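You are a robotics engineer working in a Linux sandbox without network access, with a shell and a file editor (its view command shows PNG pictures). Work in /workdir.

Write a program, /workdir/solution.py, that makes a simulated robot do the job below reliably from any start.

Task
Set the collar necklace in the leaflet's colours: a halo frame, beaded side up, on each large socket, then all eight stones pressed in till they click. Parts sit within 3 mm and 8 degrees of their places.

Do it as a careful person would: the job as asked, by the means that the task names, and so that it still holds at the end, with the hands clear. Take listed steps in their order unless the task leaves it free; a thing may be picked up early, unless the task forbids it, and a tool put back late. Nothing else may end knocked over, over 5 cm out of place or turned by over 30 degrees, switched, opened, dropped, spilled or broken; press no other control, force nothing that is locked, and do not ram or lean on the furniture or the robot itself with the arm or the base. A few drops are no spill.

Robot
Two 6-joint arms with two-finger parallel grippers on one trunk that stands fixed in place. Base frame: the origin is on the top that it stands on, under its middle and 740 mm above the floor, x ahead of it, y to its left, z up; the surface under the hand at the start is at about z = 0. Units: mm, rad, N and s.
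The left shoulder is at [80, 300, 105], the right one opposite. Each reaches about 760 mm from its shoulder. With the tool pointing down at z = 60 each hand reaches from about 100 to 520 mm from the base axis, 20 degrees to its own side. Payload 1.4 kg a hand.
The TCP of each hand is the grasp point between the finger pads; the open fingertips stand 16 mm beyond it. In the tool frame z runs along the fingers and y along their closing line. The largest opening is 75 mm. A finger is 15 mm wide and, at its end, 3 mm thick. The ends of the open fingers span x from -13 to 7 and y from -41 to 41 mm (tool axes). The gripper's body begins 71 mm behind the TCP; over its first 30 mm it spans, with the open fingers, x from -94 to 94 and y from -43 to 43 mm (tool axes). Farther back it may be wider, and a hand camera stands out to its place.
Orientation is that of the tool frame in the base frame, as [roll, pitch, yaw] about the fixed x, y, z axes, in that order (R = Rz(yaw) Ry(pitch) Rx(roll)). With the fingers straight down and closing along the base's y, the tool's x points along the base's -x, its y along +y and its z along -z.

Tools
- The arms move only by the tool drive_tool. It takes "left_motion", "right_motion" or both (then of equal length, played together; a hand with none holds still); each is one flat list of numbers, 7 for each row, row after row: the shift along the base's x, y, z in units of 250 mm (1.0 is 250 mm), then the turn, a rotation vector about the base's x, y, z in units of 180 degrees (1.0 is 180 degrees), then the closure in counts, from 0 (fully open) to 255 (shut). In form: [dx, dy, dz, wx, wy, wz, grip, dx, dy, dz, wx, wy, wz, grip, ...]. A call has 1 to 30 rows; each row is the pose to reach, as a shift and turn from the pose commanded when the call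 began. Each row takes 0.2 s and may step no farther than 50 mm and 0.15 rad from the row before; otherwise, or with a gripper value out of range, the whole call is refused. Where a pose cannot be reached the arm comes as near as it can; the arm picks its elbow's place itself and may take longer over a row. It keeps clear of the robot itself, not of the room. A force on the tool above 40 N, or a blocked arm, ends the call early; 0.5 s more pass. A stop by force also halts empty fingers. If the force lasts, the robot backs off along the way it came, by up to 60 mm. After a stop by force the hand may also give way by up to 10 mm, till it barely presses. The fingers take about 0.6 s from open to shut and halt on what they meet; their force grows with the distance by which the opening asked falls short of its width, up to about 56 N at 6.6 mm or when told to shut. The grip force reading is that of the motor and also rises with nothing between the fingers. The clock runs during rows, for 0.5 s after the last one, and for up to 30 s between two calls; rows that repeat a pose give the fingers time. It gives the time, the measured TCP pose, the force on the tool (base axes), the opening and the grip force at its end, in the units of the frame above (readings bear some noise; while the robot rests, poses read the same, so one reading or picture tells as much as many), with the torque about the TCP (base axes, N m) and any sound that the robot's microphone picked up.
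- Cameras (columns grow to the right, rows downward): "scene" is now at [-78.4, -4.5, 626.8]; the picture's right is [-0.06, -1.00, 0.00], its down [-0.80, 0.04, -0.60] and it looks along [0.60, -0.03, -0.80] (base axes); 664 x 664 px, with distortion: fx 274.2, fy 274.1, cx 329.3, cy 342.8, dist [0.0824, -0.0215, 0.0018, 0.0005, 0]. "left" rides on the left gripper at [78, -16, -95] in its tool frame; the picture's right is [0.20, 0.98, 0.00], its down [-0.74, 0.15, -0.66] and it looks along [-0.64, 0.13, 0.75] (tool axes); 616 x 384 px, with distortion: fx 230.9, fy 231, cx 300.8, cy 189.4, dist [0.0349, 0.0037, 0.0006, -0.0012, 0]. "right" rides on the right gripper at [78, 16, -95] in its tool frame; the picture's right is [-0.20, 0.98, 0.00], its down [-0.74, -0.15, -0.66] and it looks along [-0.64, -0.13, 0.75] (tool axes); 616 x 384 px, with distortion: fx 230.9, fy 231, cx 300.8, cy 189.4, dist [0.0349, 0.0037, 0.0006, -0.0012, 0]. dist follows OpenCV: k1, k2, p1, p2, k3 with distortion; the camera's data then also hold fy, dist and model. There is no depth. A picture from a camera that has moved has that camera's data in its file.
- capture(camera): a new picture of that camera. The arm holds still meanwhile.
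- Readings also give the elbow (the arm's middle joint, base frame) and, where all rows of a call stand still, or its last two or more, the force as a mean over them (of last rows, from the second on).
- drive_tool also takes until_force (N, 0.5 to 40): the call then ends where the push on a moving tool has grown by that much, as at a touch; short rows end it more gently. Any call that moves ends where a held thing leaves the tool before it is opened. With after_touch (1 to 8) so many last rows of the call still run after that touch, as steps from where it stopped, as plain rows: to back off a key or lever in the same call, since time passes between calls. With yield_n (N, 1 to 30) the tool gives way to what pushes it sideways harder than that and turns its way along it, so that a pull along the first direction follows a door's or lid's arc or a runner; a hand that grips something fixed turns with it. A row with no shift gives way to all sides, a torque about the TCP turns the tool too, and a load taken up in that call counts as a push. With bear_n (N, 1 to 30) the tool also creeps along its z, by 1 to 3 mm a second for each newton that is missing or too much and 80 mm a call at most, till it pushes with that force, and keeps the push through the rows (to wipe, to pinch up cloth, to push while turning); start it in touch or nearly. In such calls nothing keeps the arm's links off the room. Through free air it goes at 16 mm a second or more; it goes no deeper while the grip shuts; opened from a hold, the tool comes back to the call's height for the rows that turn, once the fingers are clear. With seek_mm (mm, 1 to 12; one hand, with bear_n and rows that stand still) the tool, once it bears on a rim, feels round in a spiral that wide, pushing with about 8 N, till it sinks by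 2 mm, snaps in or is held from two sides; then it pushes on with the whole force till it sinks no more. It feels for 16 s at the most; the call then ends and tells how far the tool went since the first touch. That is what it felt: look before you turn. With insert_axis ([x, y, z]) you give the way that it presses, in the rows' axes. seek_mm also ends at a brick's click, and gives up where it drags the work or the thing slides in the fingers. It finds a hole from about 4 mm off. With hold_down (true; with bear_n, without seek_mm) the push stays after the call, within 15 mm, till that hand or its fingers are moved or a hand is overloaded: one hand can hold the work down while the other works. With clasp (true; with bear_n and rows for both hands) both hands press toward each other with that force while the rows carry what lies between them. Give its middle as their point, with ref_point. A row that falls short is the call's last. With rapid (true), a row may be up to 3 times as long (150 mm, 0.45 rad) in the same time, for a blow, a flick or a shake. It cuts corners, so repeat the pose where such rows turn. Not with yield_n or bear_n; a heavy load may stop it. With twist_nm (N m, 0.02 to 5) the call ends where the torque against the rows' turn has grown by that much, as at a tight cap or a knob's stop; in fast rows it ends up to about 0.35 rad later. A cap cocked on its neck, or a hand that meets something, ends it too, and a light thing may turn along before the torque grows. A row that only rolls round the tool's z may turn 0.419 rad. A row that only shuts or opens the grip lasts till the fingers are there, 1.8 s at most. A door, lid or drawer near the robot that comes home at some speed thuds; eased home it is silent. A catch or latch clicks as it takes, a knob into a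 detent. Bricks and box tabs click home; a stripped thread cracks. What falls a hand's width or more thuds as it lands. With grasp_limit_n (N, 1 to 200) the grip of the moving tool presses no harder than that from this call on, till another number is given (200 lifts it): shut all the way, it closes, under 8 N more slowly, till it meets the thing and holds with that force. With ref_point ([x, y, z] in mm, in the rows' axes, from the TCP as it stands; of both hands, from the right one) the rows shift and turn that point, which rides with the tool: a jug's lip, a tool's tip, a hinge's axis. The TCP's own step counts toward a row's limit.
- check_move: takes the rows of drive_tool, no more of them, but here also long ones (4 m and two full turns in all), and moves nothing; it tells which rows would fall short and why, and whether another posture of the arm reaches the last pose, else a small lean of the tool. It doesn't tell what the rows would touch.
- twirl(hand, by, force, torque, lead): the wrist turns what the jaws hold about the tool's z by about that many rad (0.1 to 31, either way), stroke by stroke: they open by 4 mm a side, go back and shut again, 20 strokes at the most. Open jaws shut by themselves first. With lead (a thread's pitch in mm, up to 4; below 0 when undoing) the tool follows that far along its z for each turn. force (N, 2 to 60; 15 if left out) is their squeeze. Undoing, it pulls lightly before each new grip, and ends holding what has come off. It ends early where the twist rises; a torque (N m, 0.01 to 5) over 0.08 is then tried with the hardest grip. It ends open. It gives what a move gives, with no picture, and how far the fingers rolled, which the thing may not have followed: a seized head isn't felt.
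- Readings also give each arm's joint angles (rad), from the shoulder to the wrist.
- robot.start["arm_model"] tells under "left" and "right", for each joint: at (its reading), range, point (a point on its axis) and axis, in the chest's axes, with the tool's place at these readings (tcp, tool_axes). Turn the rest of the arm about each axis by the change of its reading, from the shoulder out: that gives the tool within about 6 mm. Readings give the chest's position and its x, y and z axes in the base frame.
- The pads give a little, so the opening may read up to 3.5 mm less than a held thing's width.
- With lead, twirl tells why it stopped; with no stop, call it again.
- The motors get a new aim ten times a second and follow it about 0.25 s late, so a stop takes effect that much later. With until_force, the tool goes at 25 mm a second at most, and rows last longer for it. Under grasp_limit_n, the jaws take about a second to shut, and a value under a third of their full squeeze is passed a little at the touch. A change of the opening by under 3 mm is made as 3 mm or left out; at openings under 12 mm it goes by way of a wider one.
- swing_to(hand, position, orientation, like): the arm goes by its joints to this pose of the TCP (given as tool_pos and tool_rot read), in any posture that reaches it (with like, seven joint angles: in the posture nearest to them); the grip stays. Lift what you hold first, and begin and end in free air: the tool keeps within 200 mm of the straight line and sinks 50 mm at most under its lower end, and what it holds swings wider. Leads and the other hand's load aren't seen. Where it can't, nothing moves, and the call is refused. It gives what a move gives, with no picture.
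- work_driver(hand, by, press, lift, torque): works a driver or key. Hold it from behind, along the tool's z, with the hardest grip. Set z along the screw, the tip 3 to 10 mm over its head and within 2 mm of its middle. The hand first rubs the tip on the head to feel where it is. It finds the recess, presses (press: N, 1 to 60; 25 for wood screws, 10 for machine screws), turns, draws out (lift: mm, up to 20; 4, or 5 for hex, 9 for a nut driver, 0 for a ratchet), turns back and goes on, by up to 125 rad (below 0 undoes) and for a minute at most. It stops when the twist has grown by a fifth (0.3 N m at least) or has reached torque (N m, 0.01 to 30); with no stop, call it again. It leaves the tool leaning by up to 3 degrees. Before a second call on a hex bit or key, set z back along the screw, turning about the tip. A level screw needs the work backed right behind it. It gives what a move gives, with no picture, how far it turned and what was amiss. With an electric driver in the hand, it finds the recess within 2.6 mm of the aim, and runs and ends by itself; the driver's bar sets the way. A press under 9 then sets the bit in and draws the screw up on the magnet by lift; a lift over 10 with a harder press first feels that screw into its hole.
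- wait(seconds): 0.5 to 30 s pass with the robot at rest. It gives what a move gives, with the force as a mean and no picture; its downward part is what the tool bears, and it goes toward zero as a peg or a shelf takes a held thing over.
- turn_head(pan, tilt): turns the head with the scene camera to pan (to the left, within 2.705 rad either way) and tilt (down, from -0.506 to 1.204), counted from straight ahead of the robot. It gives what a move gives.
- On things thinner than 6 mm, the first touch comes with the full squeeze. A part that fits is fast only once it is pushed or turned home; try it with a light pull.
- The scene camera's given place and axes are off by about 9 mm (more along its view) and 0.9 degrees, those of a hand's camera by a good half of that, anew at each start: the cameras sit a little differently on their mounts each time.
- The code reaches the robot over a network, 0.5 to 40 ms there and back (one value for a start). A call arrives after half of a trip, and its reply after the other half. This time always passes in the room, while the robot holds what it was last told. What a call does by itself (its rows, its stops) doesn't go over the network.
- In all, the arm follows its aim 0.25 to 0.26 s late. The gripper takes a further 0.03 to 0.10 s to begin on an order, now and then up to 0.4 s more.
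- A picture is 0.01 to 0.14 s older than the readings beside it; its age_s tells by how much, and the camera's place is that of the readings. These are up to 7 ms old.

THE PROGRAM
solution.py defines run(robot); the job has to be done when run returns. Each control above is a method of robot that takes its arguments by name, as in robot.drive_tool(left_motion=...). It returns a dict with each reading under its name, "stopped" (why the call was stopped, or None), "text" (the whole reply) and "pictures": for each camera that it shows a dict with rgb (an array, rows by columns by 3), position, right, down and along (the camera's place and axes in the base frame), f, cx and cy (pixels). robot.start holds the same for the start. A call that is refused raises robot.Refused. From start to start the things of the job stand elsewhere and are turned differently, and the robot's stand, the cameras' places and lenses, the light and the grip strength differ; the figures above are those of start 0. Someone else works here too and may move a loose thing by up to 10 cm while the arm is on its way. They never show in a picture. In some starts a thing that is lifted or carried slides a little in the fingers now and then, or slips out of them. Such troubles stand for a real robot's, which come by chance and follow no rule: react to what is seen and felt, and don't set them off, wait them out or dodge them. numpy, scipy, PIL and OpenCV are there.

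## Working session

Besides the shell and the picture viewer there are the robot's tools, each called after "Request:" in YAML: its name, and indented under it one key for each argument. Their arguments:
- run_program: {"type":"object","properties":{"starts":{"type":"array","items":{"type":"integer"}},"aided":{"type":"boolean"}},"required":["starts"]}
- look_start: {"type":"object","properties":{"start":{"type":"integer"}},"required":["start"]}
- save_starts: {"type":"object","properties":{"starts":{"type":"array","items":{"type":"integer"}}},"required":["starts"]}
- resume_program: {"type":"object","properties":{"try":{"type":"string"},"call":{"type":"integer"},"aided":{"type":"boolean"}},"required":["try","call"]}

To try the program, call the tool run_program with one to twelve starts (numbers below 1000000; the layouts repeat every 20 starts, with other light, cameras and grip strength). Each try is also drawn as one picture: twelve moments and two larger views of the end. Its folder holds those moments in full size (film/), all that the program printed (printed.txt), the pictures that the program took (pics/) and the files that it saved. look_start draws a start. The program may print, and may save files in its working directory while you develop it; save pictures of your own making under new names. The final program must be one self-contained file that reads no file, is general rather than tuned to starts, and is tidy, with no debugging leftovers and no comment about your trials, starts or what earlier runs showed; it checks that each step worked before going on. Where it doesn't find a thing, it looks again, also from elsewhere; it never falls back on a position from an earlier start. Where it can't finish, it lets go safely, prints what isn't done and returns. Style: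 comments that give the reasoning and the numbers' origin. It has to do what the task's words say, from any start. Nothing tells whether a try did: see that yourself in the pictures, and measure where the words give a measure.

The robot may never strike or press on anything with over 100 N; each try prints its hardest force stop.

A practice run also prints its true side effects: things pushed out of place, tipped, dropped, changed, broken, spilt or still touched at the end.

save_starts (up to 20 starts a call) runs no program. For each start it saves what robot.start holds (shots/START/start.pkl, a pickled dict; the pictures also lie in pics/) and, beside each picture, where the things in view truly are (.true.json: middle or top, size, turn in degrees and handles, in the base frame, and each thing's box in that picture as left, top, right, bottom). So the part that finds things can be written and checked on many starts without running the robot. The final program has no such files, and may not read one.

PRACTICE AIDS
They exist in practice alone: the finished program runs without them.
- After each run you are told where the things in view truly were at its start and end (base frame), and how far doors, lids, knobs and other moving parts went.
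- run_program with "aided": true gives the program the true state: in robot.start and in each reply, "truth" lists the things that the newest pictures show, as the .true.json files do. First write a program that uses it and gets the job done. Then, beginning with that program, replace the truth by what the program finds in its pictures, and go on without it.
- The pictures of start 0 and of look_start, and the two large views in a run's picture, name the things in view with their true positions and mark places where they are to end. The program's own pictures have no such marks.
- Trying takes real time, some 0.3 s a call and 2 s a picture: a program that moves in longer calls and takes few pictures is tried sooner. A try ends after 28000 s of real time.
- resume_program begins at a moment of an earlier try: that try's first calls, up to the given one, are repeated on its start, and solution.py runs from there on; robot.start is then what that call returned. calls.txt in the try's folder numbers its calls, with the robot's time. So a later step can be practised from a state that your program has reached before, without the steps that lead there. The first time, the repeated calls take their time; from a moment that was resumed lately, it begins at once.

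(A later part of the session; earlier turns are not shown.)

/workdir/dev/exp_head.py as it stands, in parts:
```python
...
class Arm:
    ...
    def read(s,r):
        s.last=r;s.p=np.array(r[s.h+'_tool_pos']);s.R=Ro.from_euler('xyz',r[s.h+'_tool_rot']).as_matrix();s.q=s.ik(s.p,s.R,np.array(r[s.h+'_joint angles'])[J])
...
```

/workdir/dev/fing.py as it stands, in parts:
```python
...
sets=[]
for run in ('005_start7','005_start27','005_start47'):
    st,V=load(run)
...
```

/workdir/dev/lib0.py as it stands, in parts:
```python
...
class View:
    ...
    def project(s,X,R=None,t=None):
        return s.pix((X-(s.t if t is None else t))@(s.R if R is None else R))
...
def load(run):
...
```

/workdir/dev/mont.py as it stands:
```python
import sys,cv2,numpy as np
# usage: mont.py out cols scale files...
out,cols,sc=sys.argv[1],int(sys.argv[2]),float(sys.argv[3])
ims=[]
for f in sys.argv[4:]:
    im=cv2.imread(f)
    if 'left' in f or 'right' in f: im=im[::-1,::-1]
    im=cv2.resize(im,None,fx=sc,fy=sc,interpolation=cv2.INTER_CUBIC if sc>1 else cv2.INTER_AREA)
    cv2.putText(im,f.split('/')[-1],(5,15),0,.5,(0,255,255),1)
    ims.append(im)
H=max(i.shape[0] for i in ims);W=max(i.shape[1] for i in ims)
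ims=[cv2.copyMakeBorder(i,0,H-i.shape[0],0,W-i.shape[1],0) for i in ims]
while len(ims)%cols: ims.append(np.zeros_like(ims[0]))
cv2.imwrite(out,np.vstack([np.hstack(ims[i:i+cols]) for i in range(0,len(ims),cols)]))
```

```bash
cd /workdir; cat dev/err2.py; cat dev/model1.py; python3 -c "
import pickle
s=pickle.load(open('shots/0/start.pkl','rb'))
print(s.keys());print(s['arm_model']['right'])"
```

```text
import sys;sys.path.insert(0,'/workdir/dev')
from err1 import *
D=pickle.load(open('/tmp/D.pkl','rb'))
for (run,h),(m,V,B) in D.items():
    Q=[];C=[]
    for v in V:
        q=np.array(v.read[h+'_joint angles'])[J];Rm=Ro.from_euler('xyz',v.read[h+'_tool_rot']).as_matrix();pm=np.array(v.read[h+'_tool_pos'])
        C.append((Rm.T@v.R0,Rm.T@(v.t0-pm)));Q.append(q)
    Rc=Ro.from_matrix([c[0] for c in C]).mean().as_matrix();tc=np.mean([c[1] for c in C],0)
    for i,v in enumerate(V):
        def g(q):
            p,R,_,_=fk(m,q);return np.r_[p+R@tc-v.t0,100*Ro.from_matrix(R@Rc@v.R0.T).as_rotvec()]
        Q[i]=least_squares(g,Q[i]).x
    def lever(q):
        p,R,A,O=fk(m,q);c=p-R[:,2]*110
        return np.array([np.cross(c-O[j],[0,0,-1])@A[j] for j in range(6)])/300
    Lv=[lever(q) for q in Q]
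    def f(x,full):
        o=[]
        for v,q,l in zip(V,Q,Lv):
            p,R,_,_=fk(m,q+x[:6]+(x[12:18]*l if full else 0))
            Rt=R@Ro.from_rotvec(x[9:12]).as_matrix()@Rc;t=p+R@(tc+x[6:9]*100)
            # error expressed at the fingertips
            tip=Rc.T@(np.array([0,0,16])-tc)
            o.append(np.r_[v.t+v.R@tip-(t+Rt@tip),100*Ro.from_matrix(v.R@Rt.T).as_rotvec()])
        return np.r_[np.ravel(o),x*2]
    for full in (0,1):
        s=least_squares(f,np.zeros(18),args=(full,),loss='soft_l1');r=s.fun[:-18].reshape(-1,6)
        print(run,h,len(V),'res mm',r[:,:3].std(0),'deg',np.degrees(r[:,3:].std(0)/100),'| off',np.degrees(s.x[:6]),'mount',s.x[6:9]*100,np.degrees(s.x[9:12]),'sag',np.degrees(s.x[12:]))
    if run=='004_start13' and h=='right':
        for v,q,e in zip(V,Q,r):
            p,R,A,O=fk(m,q);Jm=np.r_[np.cross(A,p+16*R[:,2]-O).T,100*A.T]
            print(np.degrees(q),e[:3],np.degrees(np.linalg.solve(Jm,e)),v.n)
import sys;sys.path.insert(0,'/workdir/dev')
from lib0 import *
POST=np.array([[20,135,18],[20,191,18],[-36,191,18],[20,-135,18],[20,-191,18],[-36,135,15],[-92,135,15],[-92,191,15],[-36,-135,15],[-36,-191,15],[-92,-135,15],[-92,-191,15],[76,-135,15]],float)
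def blobs(v):
    g=v.rgb.min(2).astype('f4');bg=cv2.morphologyEx(g,cv2.MORPH_OPEN,np.ones((41,41)))
    m=((g-bg)>70).astype('u1')
    cs,_=cv2.findContours(m,cv2.RETR_EXTERNAL,cv2.CHAIN_APPROX_NONE);out=[]
    for c in cs:
        if len(c)<15: continue
        e=cv2.fitEllipse(c);a=cv2.contourArea(c)
        if abs(a/(np.pi*e[1][0]*e[1][1]/4+1e-6)-1)<.1 and 30<a<900: out.append(e[0])
    return np.array(out).reshape(-1,2)
def solve(v,B):
    uv=blobs(v)
    if len(uv)<5: return 0
    X=v.onplane(uv,16);W=POST+B
    D=np.linalg.norm(X[:,None,:2]-W[None,:,:2],axis=2);j=D.argmin(1);ok=D.min(1)<26
    if ok.sum()<5 or len(set(np.sign(POST[j[ok],1])))<2: return 0
    f=lambda x:(v.project(W[j[ok]],Ro.from_rotvec(x[3:]).as_matrix()@v.R0,v.t0+x[:3])-uv[ok]).ravel()
    s=least_squares(f,np.zeros(6),loss='soft_l1',f_scale=.5)
    if np.abs(s.fun).max()>1.5: return 0
    v.R=Ro.from_rotvec(s.x[3:]).as_matrix()@v.R0;v.t=v.t0+s.x[:3]
    print(v.h,ok.sum(),s.fun.std().round(2),s.x[:3],np.degrees(s.x[3:]));return 1
if __name__=='__main__':
    tops=[];G=[]
    for run,B in (('003_start0',[317,-102,0]),('004_start13',[317,-2,0])):
        st,V=load(run)
        for v in V[:27]+V[50:80]:
            if v.h!='scene' and solve(v,np.array(B)):
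                v.B=np.array(B,float);G.append(v)
                tops.append(v.top([B[0]-4,B[1]],105,105,10,.2))
    pickle.dump(G,open('/tmp/G.pkl','wb'))
    T=np.array(tops);m=np.percentile(T[...,0],65,axis=0).astype('u1')
    for k in range(0,1050,50):
        m[k,::5]=255;m[::5,k]=255
    cv2.imwrite('/tmp/a.png',m)
dict_keys(['stopped', 'text', 'time_s', 'left_tool_pos', 'left_tool_rot', 'left_contact_force', 'left_wrist_torque', 'left_grip_width', 'left_gripper_force', 'left_joint angles', 'left_elbow', 'right_tool_pos', 'right_tool_rot', 'right_contact_force', 'right_wrist_torque', 'right_grip_width', 'right_gripper_force', 'right_joint angles', 'right_elbow', 'chest position', 'chest axes', 'head pan, tilt', 'pictures', 'arm_model'])
{'at': [0.0096, 0.46094, 0.0, 1.28491, 1.43169, 1.56347, 0.011], 'range': [[-2.58309, 3.01942], [-1.53589, 2.05949], [0.0, 0.0], [0.03491, 3.05433], [-1.53589, 1.53589], [0.03491, 3.10669], [-2.05949, 2.05949]], 'point': [[60.0, -300.0, -40.9], [80.0, -299.8, 0.0], [80.0, -299.8, 0.0], [197.4, -298.7, 236.5], [449.1, -296.3, 252.9], [485.9, -295.9, 177.6], [445.2, -296.1, 143.7]], 'axis': [[0.0, 0.0, 1.0], [-0.0095, 1.0, 0.0], [0.0, 0.0, 0.0], [-0.0095, 1.0, 0.0], [-0.0095, 1.0, 0.0], [-0.9993, -0.0095, 0.0358], [-0.0358, 0.007, -0.9993]], 'slides': [False, False, False, False, False, False, False], 'tcp': [396.5, -295.1, 14.4], 'tool_axes': [[-0.9994, 0.0015, 0.0359], [0.0017, 1.0, 0.0069], [-0.0358, 0.007, -0.9993]]}
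```

```bash
cd /workdir; python3 dev/mont.py /tmp/a.png 3 1 runs/003_start0/pics/0{02,04,06,09,11,13,16,18,20,22,25,27}_right.png
```

```text
(no output)
```

View /tmp/a.png

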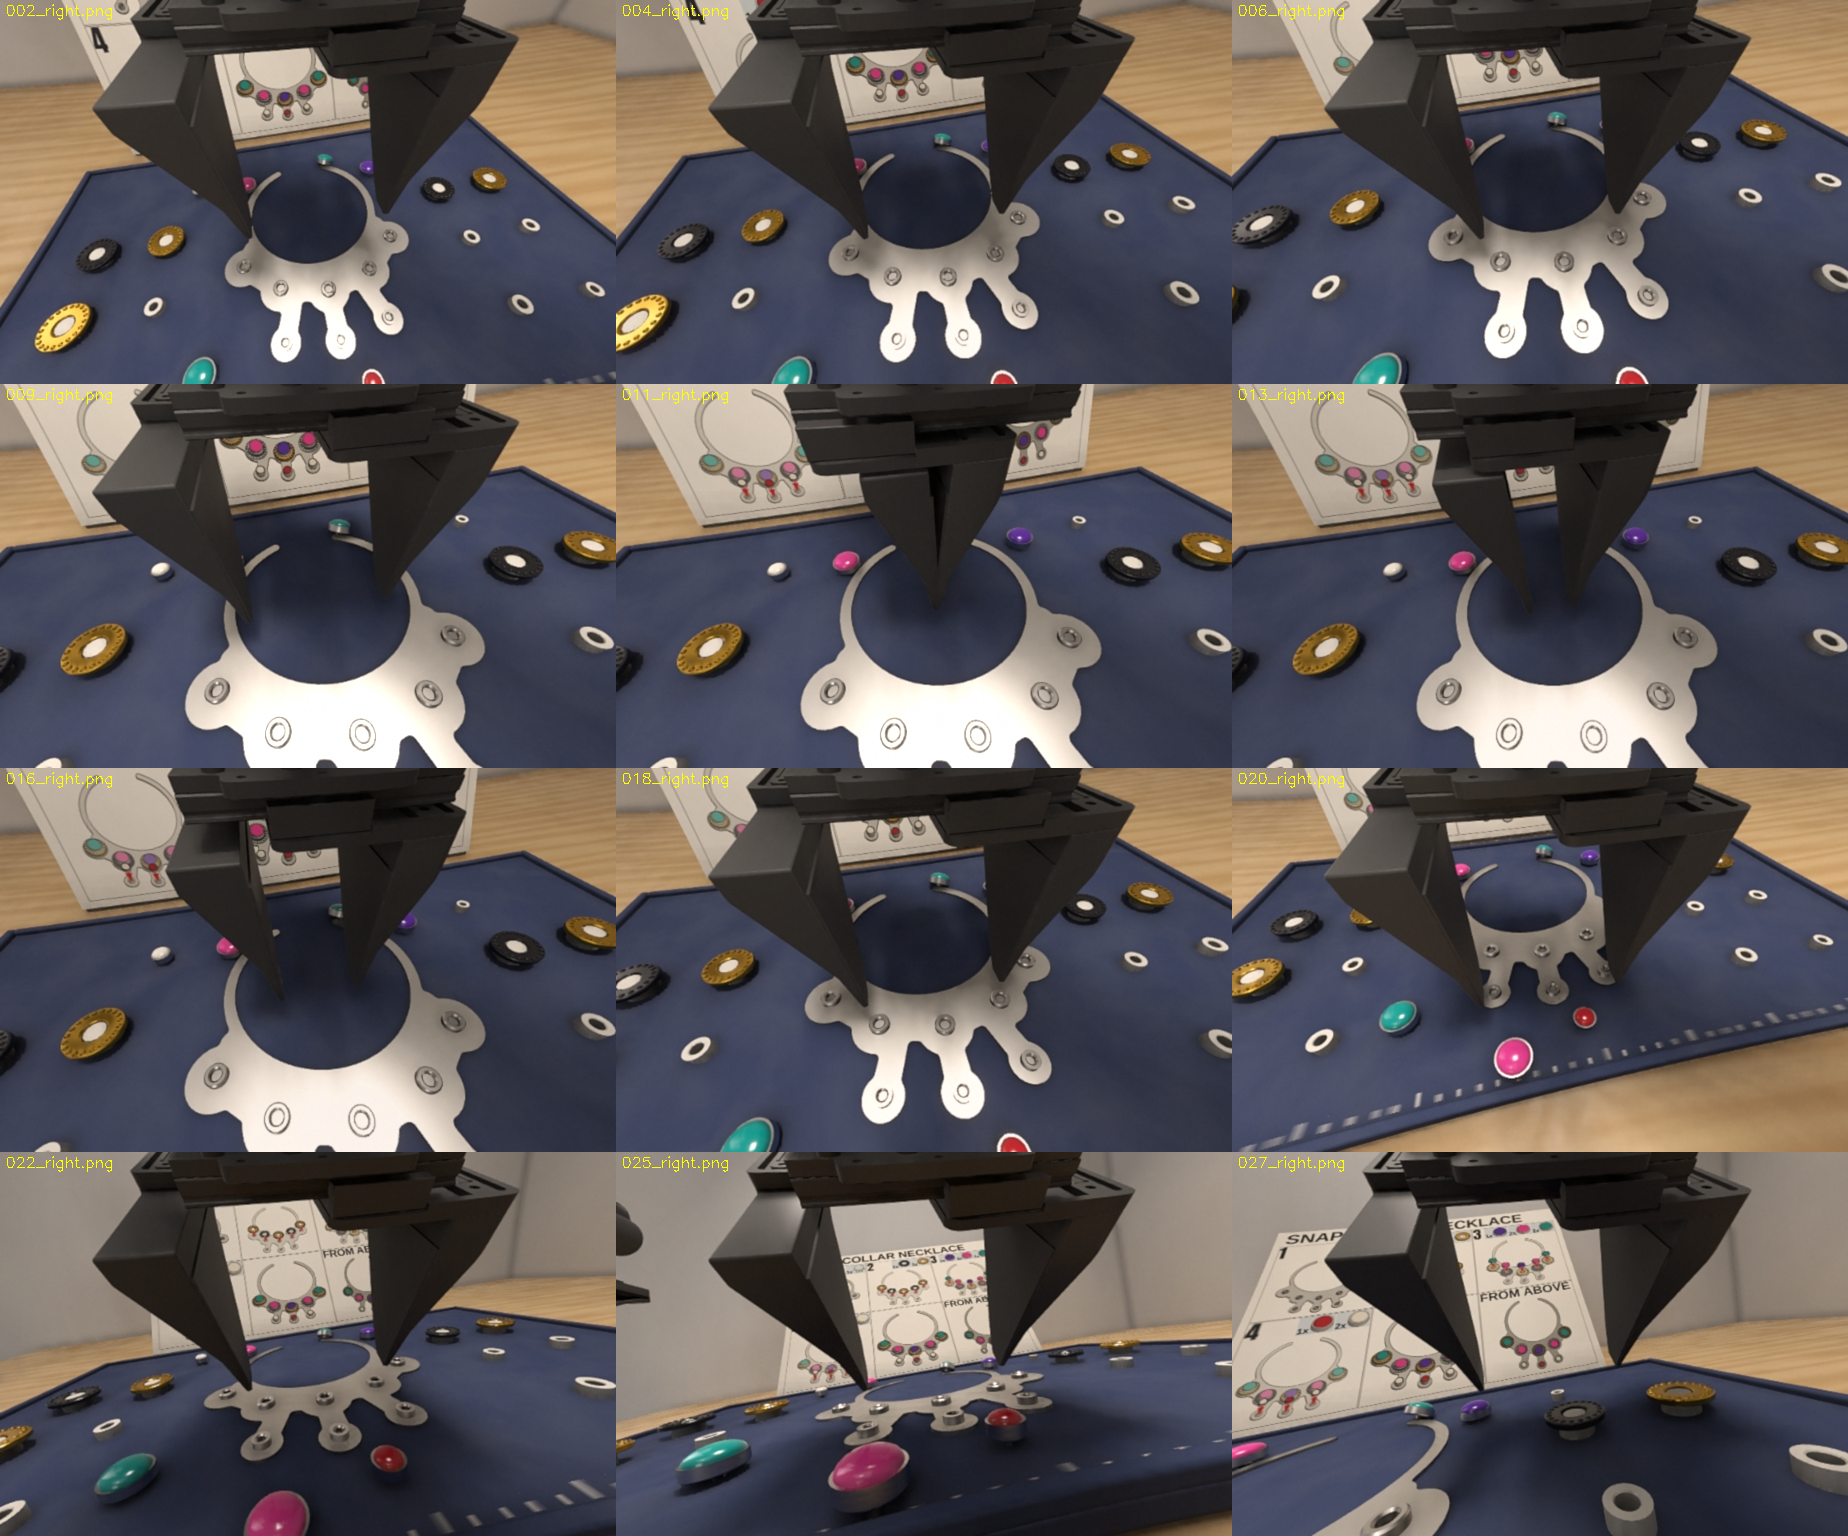

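```bash
cd /workdir; cat > /tmp/lay.py <<'E'
import json,glob,numpy as np
for s in range(20):
    T={}
    for f in glob.glob(f'/workdir/shots/{s}/pics/*.true.json'):
        for t in json.load(open(f))['things']: T[(t['name'],tuple(t['centre']))]=t
    B=[t for t in T.values() if 'board' in t['name']][0]['centre']
    o=[]
    for t in T.values():
        if 'snap' in t['name']:
            c=t['centre'];n=t['name'].split()[0][:2]
            o.append(f"{n}({c[0]-B[0]:.0f},{c[1]-B[1]:.0f},{c[2]:.0f})"+(f"/{t['tilt']}" if t['tilt']>2 else ''))
    print(s,B[:2],len(o),' '.join(sorted(o)))
E
python3 /tmp/lay.py
```

```text
0 [317.0, -102.0] 7 pi(-127,30,15) pi(74,62,15) pu(67,-77,15) re(-114,-13,14) te(-88,94,15) te(92,-31,16)/31 wh(-57,248,18)
1 [367.0, -52.0] 8 pi(-56,13,16)/37 pi(123,172,15) pu(22,-76,15) re(-106,-124,14) te(-102,-6,15) te(-26,-206,15) wh(-121,-42,14) wh(111,-93,14)
2 [267.0, -2.0] 8 pi(-85,13,16)/33 pi(61,-90,15) pu(22,-70,15) re(-49,-28,16)/4 te(-72,-167,15) te(124,-91,15) wh(-141,-112,18) wh(140,-11,18)
3 [267.0, -102.0] 8 pi(-112,-113,15) pi(134,-98,15)/7 pu(-2,45,15) re(-62,-215,14) te(-45,231,15) te(133,43,15)/5 wh(-111,-34,14) wh(83,43,14)
4 [317.0, -102.0] 8 pi(-98,-30,15) pi(5,70,15) pu(98,-193,15) re(-114,-108,14) te(-138,256,9)/51 te(22,-70,15)/27 wh(-105,35,14) wh(111,103,14)
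5 [367.0, -52.0] 8 pi(-88,-239,15)/6 pi(108,-63,15) pu(107,-168,15) re(-241,-102,6) te(-67,-124,15) te(87,56,15) wh(-63,279,6) wh(100,-208,14)
6 [367.0, -2.0] 8 pi(-119,-197,15) pi(-18,-24,15) pu(74,-146,15)/25 re(-216,-138,6) te(-140,127,19) te(110,88,15) wh(-55,288,6) wh(73,54,14)
7 [317.0, -2.0] 8 pi(-68,-66,15) pi(114,119,15) pu(31,-63,17) re(-142,-66,18) te(-130,-15,15)/4 te(127,24,15) wh(-128,197,14) wh(98,-203,14)
8 [367.0, -52.0] 8 pi(-68,-286,7) pi(140,37,19) pu(99,-142,15) re(-104,-25,14) te(-77,277,7) te(117,-27,15) wh(-192,-173,6) wh(93,166,14)
9 [367.0, -152.0] 8 pi(-127,-5,15) pi(8,-34,15) pu(83,-175,15) re(-168,-133,6) te(-119,93,15) te(105,-33,15) wh(-122,132,14) wh(-6,28,14)
10 [317.0, -102.0] 8 pi(-143,-7,19) pi(8,0,15) pu(83,44,15) re(-59,-217,14) te(-60,71,15) te(127,43,15) wh(-135,237,13)/35 wh(-28,-54,14)/54
11 [367.0, 148.0] 8 pi(-85,-230,15) pi(8,70,15) pu(111,-47,15) re(-172,-158,6) te(-236,-115,7) te(126,71,15) wh(-123,-12,14) wh(112,6,14)
12 [317.0, -52.0] 8 pi(-112,-183,15) pi(82,46,15) pu(70,-207,15) re(-160,-191,6) te(-226,141,7) te(13,54,15) wh(-131,161,13)/35 wh(40,-50,14)
13 [317.0, -2.0] 7 pi(-198,118,7) pi(-39,-76,15) pu(125,106,15) re(-120,132,14) te(-180,184,7) te(86,-110,15) wh(-93,-24,14)
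14 [317.0, -202.0] 7 pi(-130,182,15)/4 pi(19,-68,15) pu(121,-35,15) re(-67,100,14) te(-128,-23,15) te(-39,-65,15) wh(-61,60,14)
15 [367.0, -52.0] 8 pi(-175,49,7)/160 pi(26,35,15) pu(20,-84,15) re(-216,-91,6) te(-22,53,17)/3 te(-46,287,7) wh(-70,-70,14) wh(63,-61,14)
16 [367.0, -152.0] 8 pi(-93,115,15) pi(77,130,15) pu(60,-84,15) re(-62,121,14)/171 te(-156,-92,7) te(109,-134,15) wh(-107,35,14)/171 wh(128,35,14)
17 [267.0, -102.0] 7 pi(-136,1,15)/9 pi(2,80,15) pu(143,38,19) re(-153,-105,5)/35 te(-70,-28,17) te(70,-200,15) wh(-50,19,15)/29
18 [367.0, -52.0] 7 pi(-151,209,9)/51 pi(106,-73,15) pu(25,51,15)/23 re(-205,-185,6) te(-60,34,17)/23 te(61,-46,16)/31 wh(-49,282,6)
19 [367.0, -52.0] 8 pi(-57,-34,17)/24 pi(134,-56,17)/44 pu(1,-38,15) re(-159,-149,6) te(-129,287,7) te(109,-204,15) wh(-299,152,6) wh(83,37,16)
```

```bash
cd /workdir; df -h /workdir /tmp | cat; python3 - <<'E'
import cv2,numpy as np
def crop(f,x,y,r,S=480):
    im=cv2.imread(f'runs/003_start0/pics/{f}_right.png')[::-1,::-1]
    im=cv2.copyMakeBorder(im,80,80,80,80,0)
    return cv2.resize(im[y-r+80:y+r+80,x-r+80:x+r+80],(S,S),interpolation=cv2.INTER_CUBIC)
a=[crop('025',252,322,55),crop('025',389,272,32),crop('025',98,305,48),crop('025',335,272,30),
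crop('022',389,311,32),crop('022',127,322,42),crop('022',263,290,30),crop('020',281,289,30),
crop('009',162,188,20),crop('009',339,142,20),crop('009',95,266,45),crop('009',516,182,40)]
cv2.imwrite('/tmp/a.png',np.vstack([np.hstack(a[i:i+4]) for i in (0,4,8)]))
E
```

```text
Filesystem      Size  Used Avail Use% Mounted on
/dev/vda        252G  2.1G   80G   3% /
/dev/vda        252G  2.1G   80G   3% /
```

View /tmp/a.png

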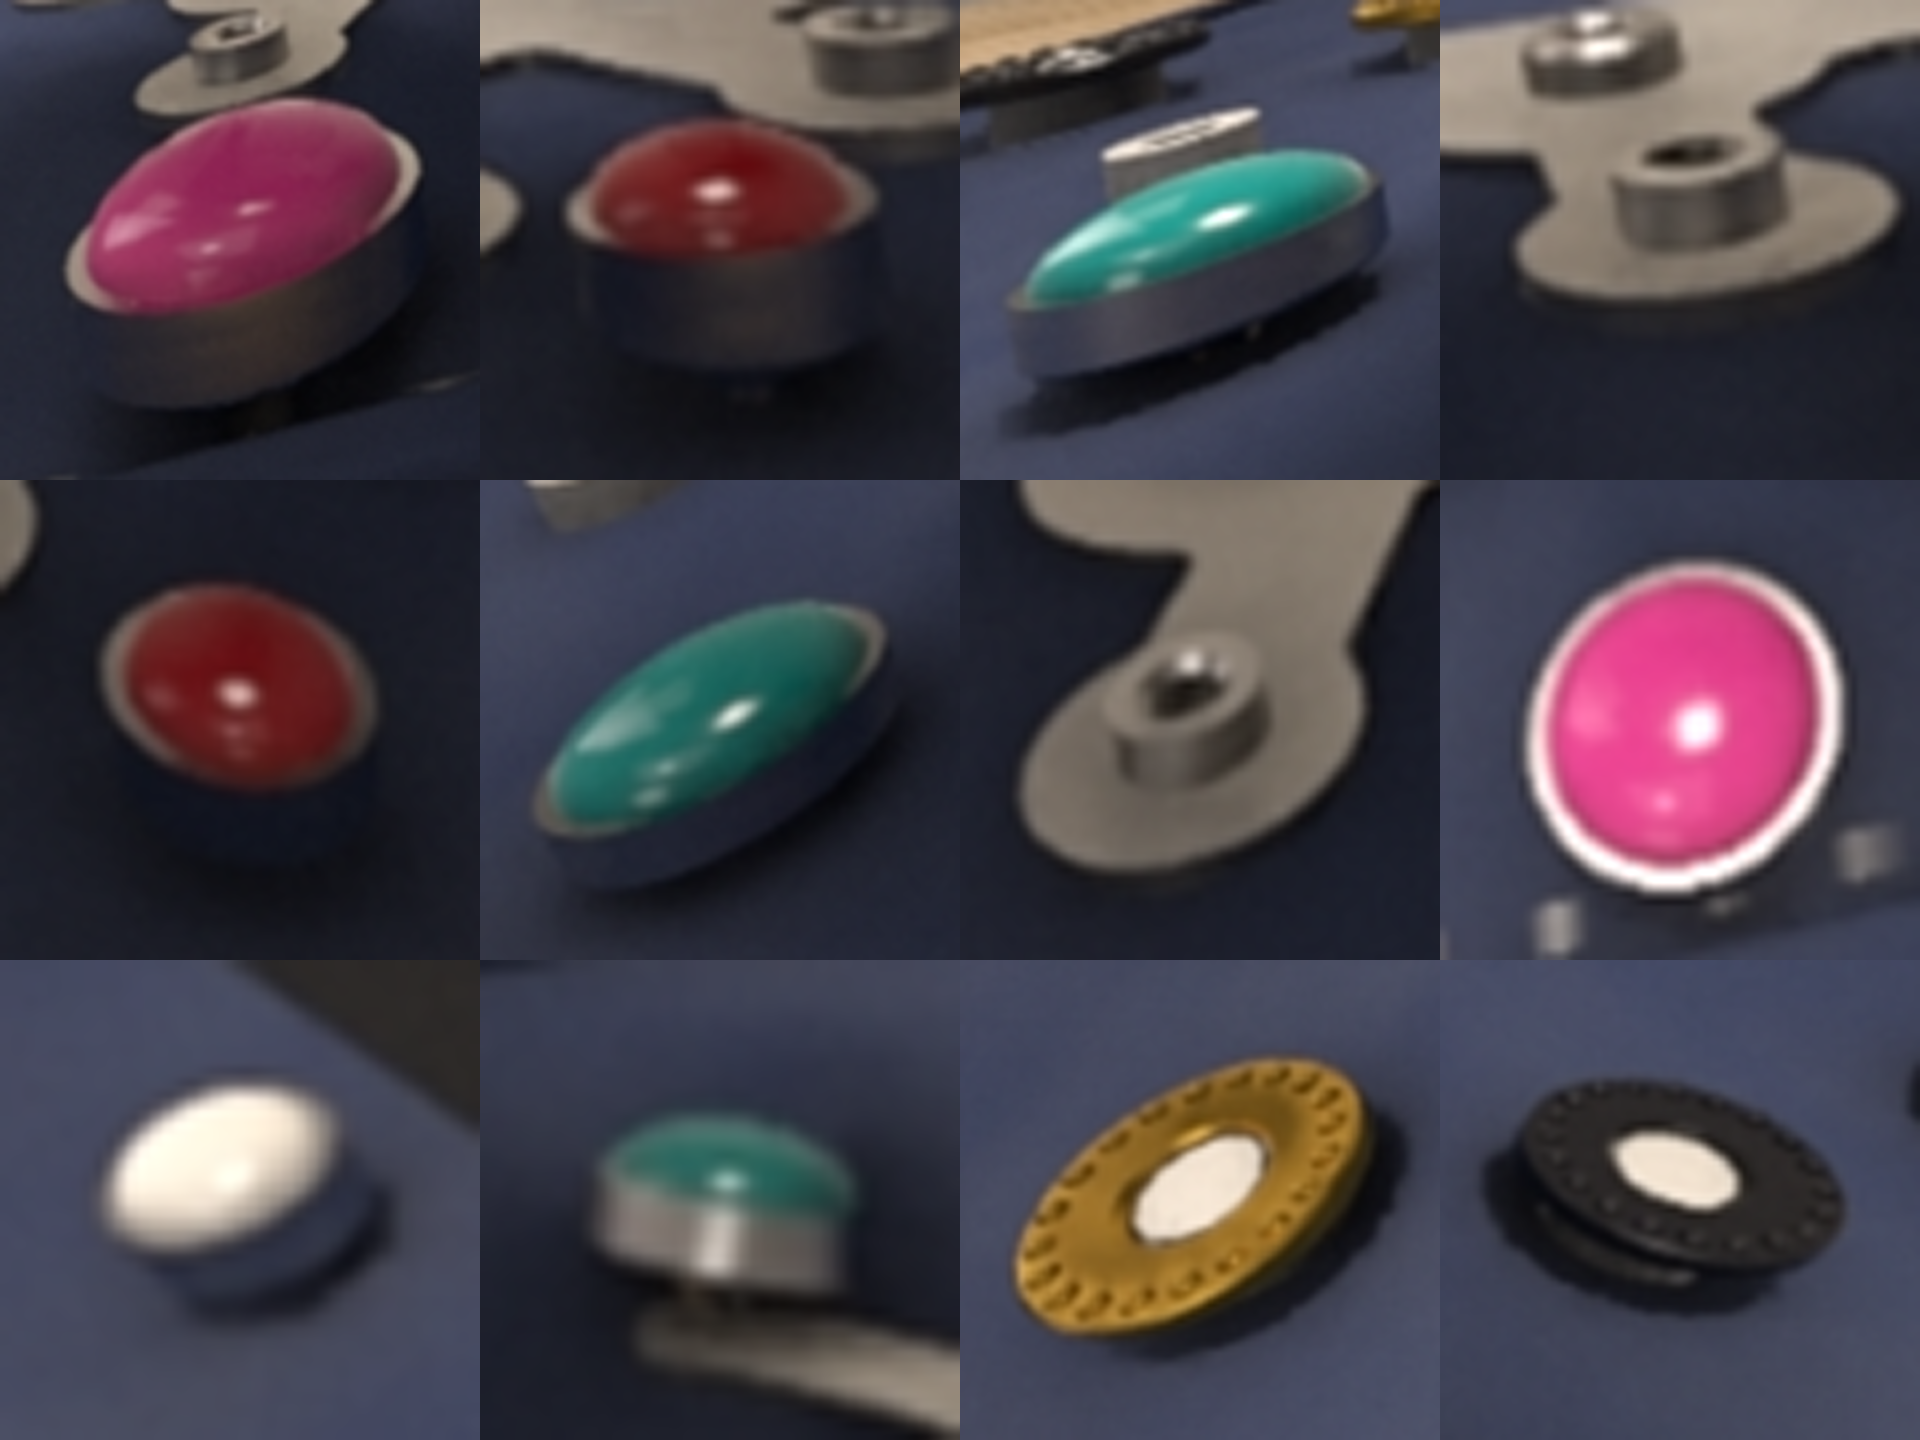

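```bash
cd /workdir; ls runs/005_start7/pics | grep png | tr '\n' ' '; python3 - <<'E'
import cv2,numpy as np,glob
fs=sorted(glob.glob('runs/005_start7/pics/*_right.png'))[1:8]
o=[]
for f in (fs[0],fs[3]):
    im=cv2.imread(f)[::-1,::-1][40:260,90:520]
    im=(255*(im/255.)**.6).astype('u1')
    o.append(cv2.resize(im,None,fx=4,fy=4,interpolation=cv2.INTER_CUBIC))
cv2.imwrite('/tmp/a.png',np.vstack(o))
E
```

```text
000_left.png 000_right.png 000_scene.png 003_right.png 005_right.png 008_right.png 010_right.png 012_right.png 014_right.png 017_right.png 019_right.png 022_left.png 025_left.png 027_left.png 029_left.png 031_left.png 034_left.png 036_left.png 038_left.png 259_right.png 263_right.png 268_right.png 275_left.png 277_left.png 279_left.png 
```

View /tmp/a.png

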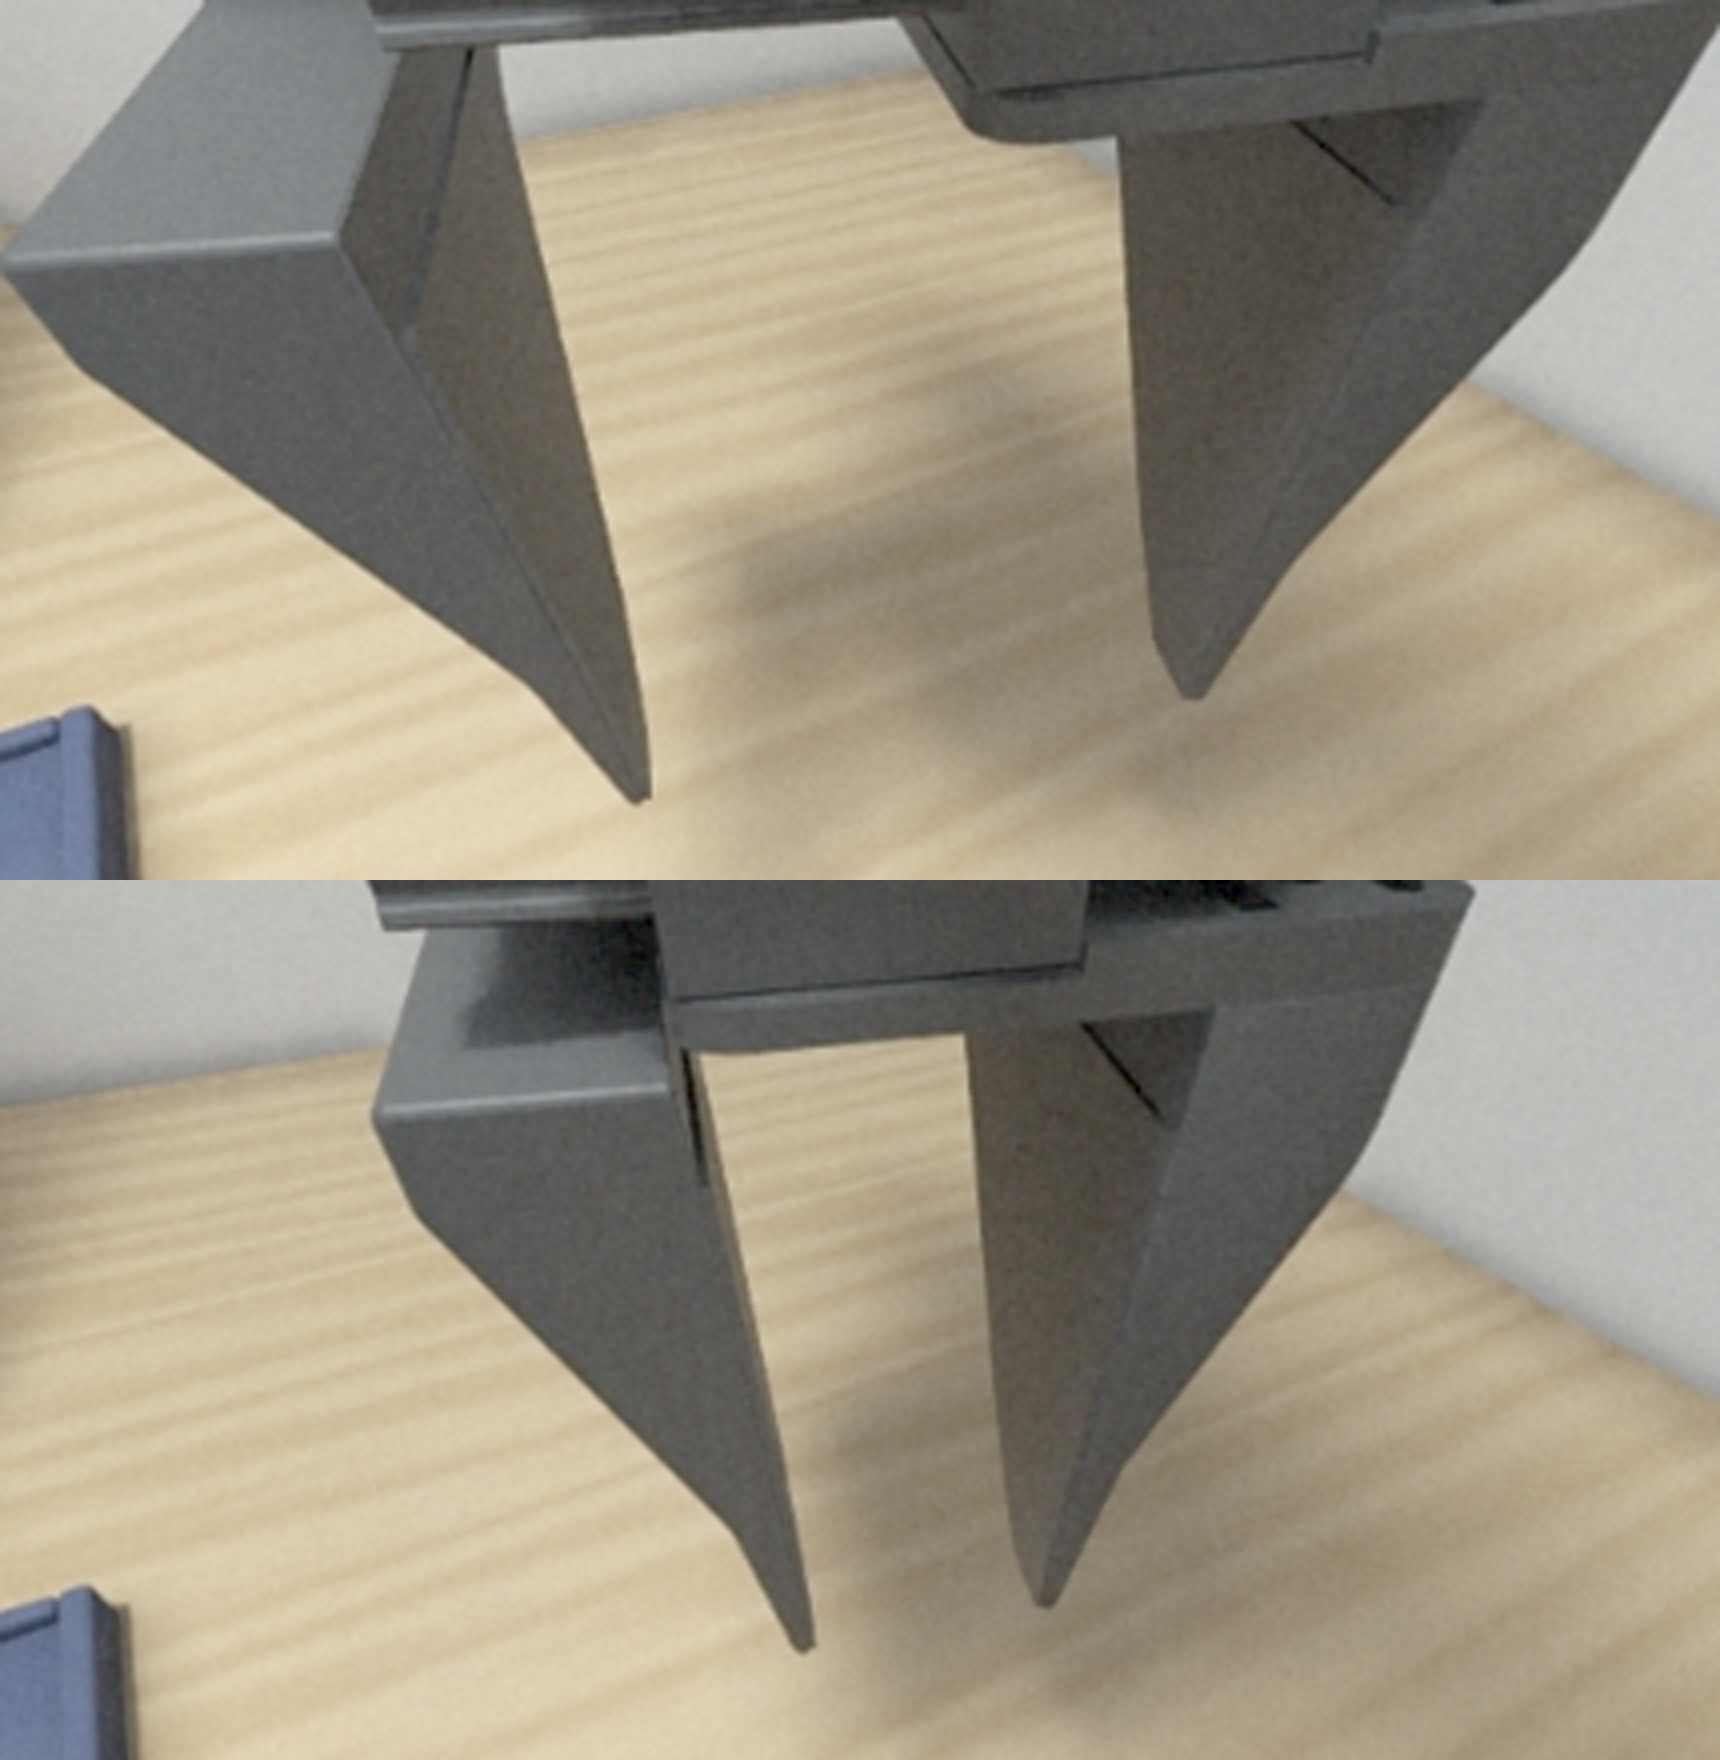

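```bash
cd /workdir; cat > dev/fing2.py <<'E'
import sys;sys.path.insert(0,'/workdir/dev')
from lib0 import *
from scipy.ndimage import gaussian_filter1d
def tool(v):
    h=v.h;Rm=Ro.from_euler('xyz',v.read[h+'_tool_rot']).as_matrix();v.t=Rm.T@(v.t-v.read[h+'_tool_pos']);v.R=Rm.T@v.R;v.w=v.read[h+'_grip_width'];return v
sets=[]
for run in ('005_start7','005_start27','005_start47'):
    st,V=load(run)
    for h in ('right','left'):
        W=[tool(v) for v in V if v.h==h][:8]
        R=Ro.from_matrix([v.R for v in W]).mean().as_matrix();t=np.mean([v.t for v in W],0)
        for v in W: v.R=R;v.t=t;v.R0=R;v.t0=t
        sets.append(W)
print([v.w for v in sets[0]])
up=lambda a,b,o=0:[615-(90+(a+.5)/4-.5),383-(40+(b-o+.5)/4-.5)]
pk=[(0,1,'A2',78,367),(0,1,'A1',527,682),(0,1,'A0',634,803),(0,1,'C0',650,798),(0,1,'B0',649,760),(0,-1,'A1',1283,577),(0,-1,'A0',1203,698),(0,-1,'C0',1182,698),(0,-1,'B0',1153,637),(0,1,'B2',505,80),(0,-1,'B2',1117,137),
(3,1,'A2',418,1218),(3,1,'A1',732,1530),(3,1,'A0',799,1650),(3,1,'C0',815,1648),(3,-1,'A1',1122,1467),(3,-1,'A0',1054,1605),(3,-1,'C0',1037,1605),(3,-1,'B0',1012,1545)]
N=['B2','B0','C0','A0','A1','A2']
X0=np.array([[-50,0,-50],[-5,0,16],[5,0,16],[5,2,16],[8,5,-5],[15,25,-45]],float)
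def f(x):
    X=x[6:].reshape(-1,3);o=[]
    for i,s,n,a,b in pk:
        v=sets[0][i];p=X[N.index(n)].copy();p[1]=s*(p[1]+v.w/2)
        o+=list((v.project(p,Ro.from_rotvec(x[3:6]).as_matrix()@v.R,v.t+x[:3])-up(a,b,880*(i>0)))*(.1 if n=='B2' else 1))
    return np.r_[o,x[:3]*.05,x[3:6]*10,X[:3,1]*5,X[1,2]-16,X[2,2]-16]
s=least_squares(f,np.r_[np.zeros(6),X0.ravel()]);print(s.x[:3],np.degrees(s.x[3:6]),s.x[6:].reshape(-1,3),s.fun)
X=s.x[6:].reshape(-1,3);pickle.dump((X,sets,s.x[:6]),open('/tmp/F.pkl','wb'))
E
python3 dev/fing2.py
```

```text
[75.0, 60.0, 46.1, 30.9, 16.0, 8.0, 0.0, 74.6]
[0.   9.04 3.72] [2.02 0.31 2.13] [[-44.81   0.   -44.45]
 [  2.93  -0.02  16.01]
 [ 12.14   0.04  15.98]
 [ 13.09   2.21  14.92]
 [  9.13   8.93  -6.68]
 [  8.78  28.13 -49.67]] [ 0.01  0.17 -0.85 -1.37  0.87 -0.48  0.27 -0.33  1.04  4.84  0.27  3.5   0.63  0.52  0.12  0.08 -0.32 -3.05 -0.53 -1.03 -0.04  1.27 -0.02 -0.18  0.31 -1.07 -0.86 -0.42
 -0.65  0.3  -0.04 -0.62 -0.15  0.38  0.16 -0.02 -0.69 -2.27  0.    0.45  0.19  0.35  0.05  0.37  0.02 -0.08  0.22  0.01 -0.02]
```

```bash
cd /workdir; python3 - <<'E'
import cv2,numpy as np,glob
fs=sorted(glob.glob('runs/005_start7/pics/*_left.png'))[1:8]
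o=[]
for f in (fs[0],fs[3]):
    im=cv2.imread(f)[::-1,::-1][40:260,90:520]
    im=(255*(im/255.)**.6).astype('u1')
    o.append(cv2.resize(im,None,fx=4,fy=4,interpolation=cv2.INTER_CUBIC))
cv2.imwrite('/tmp/a.png',np.vstack(o))
E
```

```text
(no output)
```

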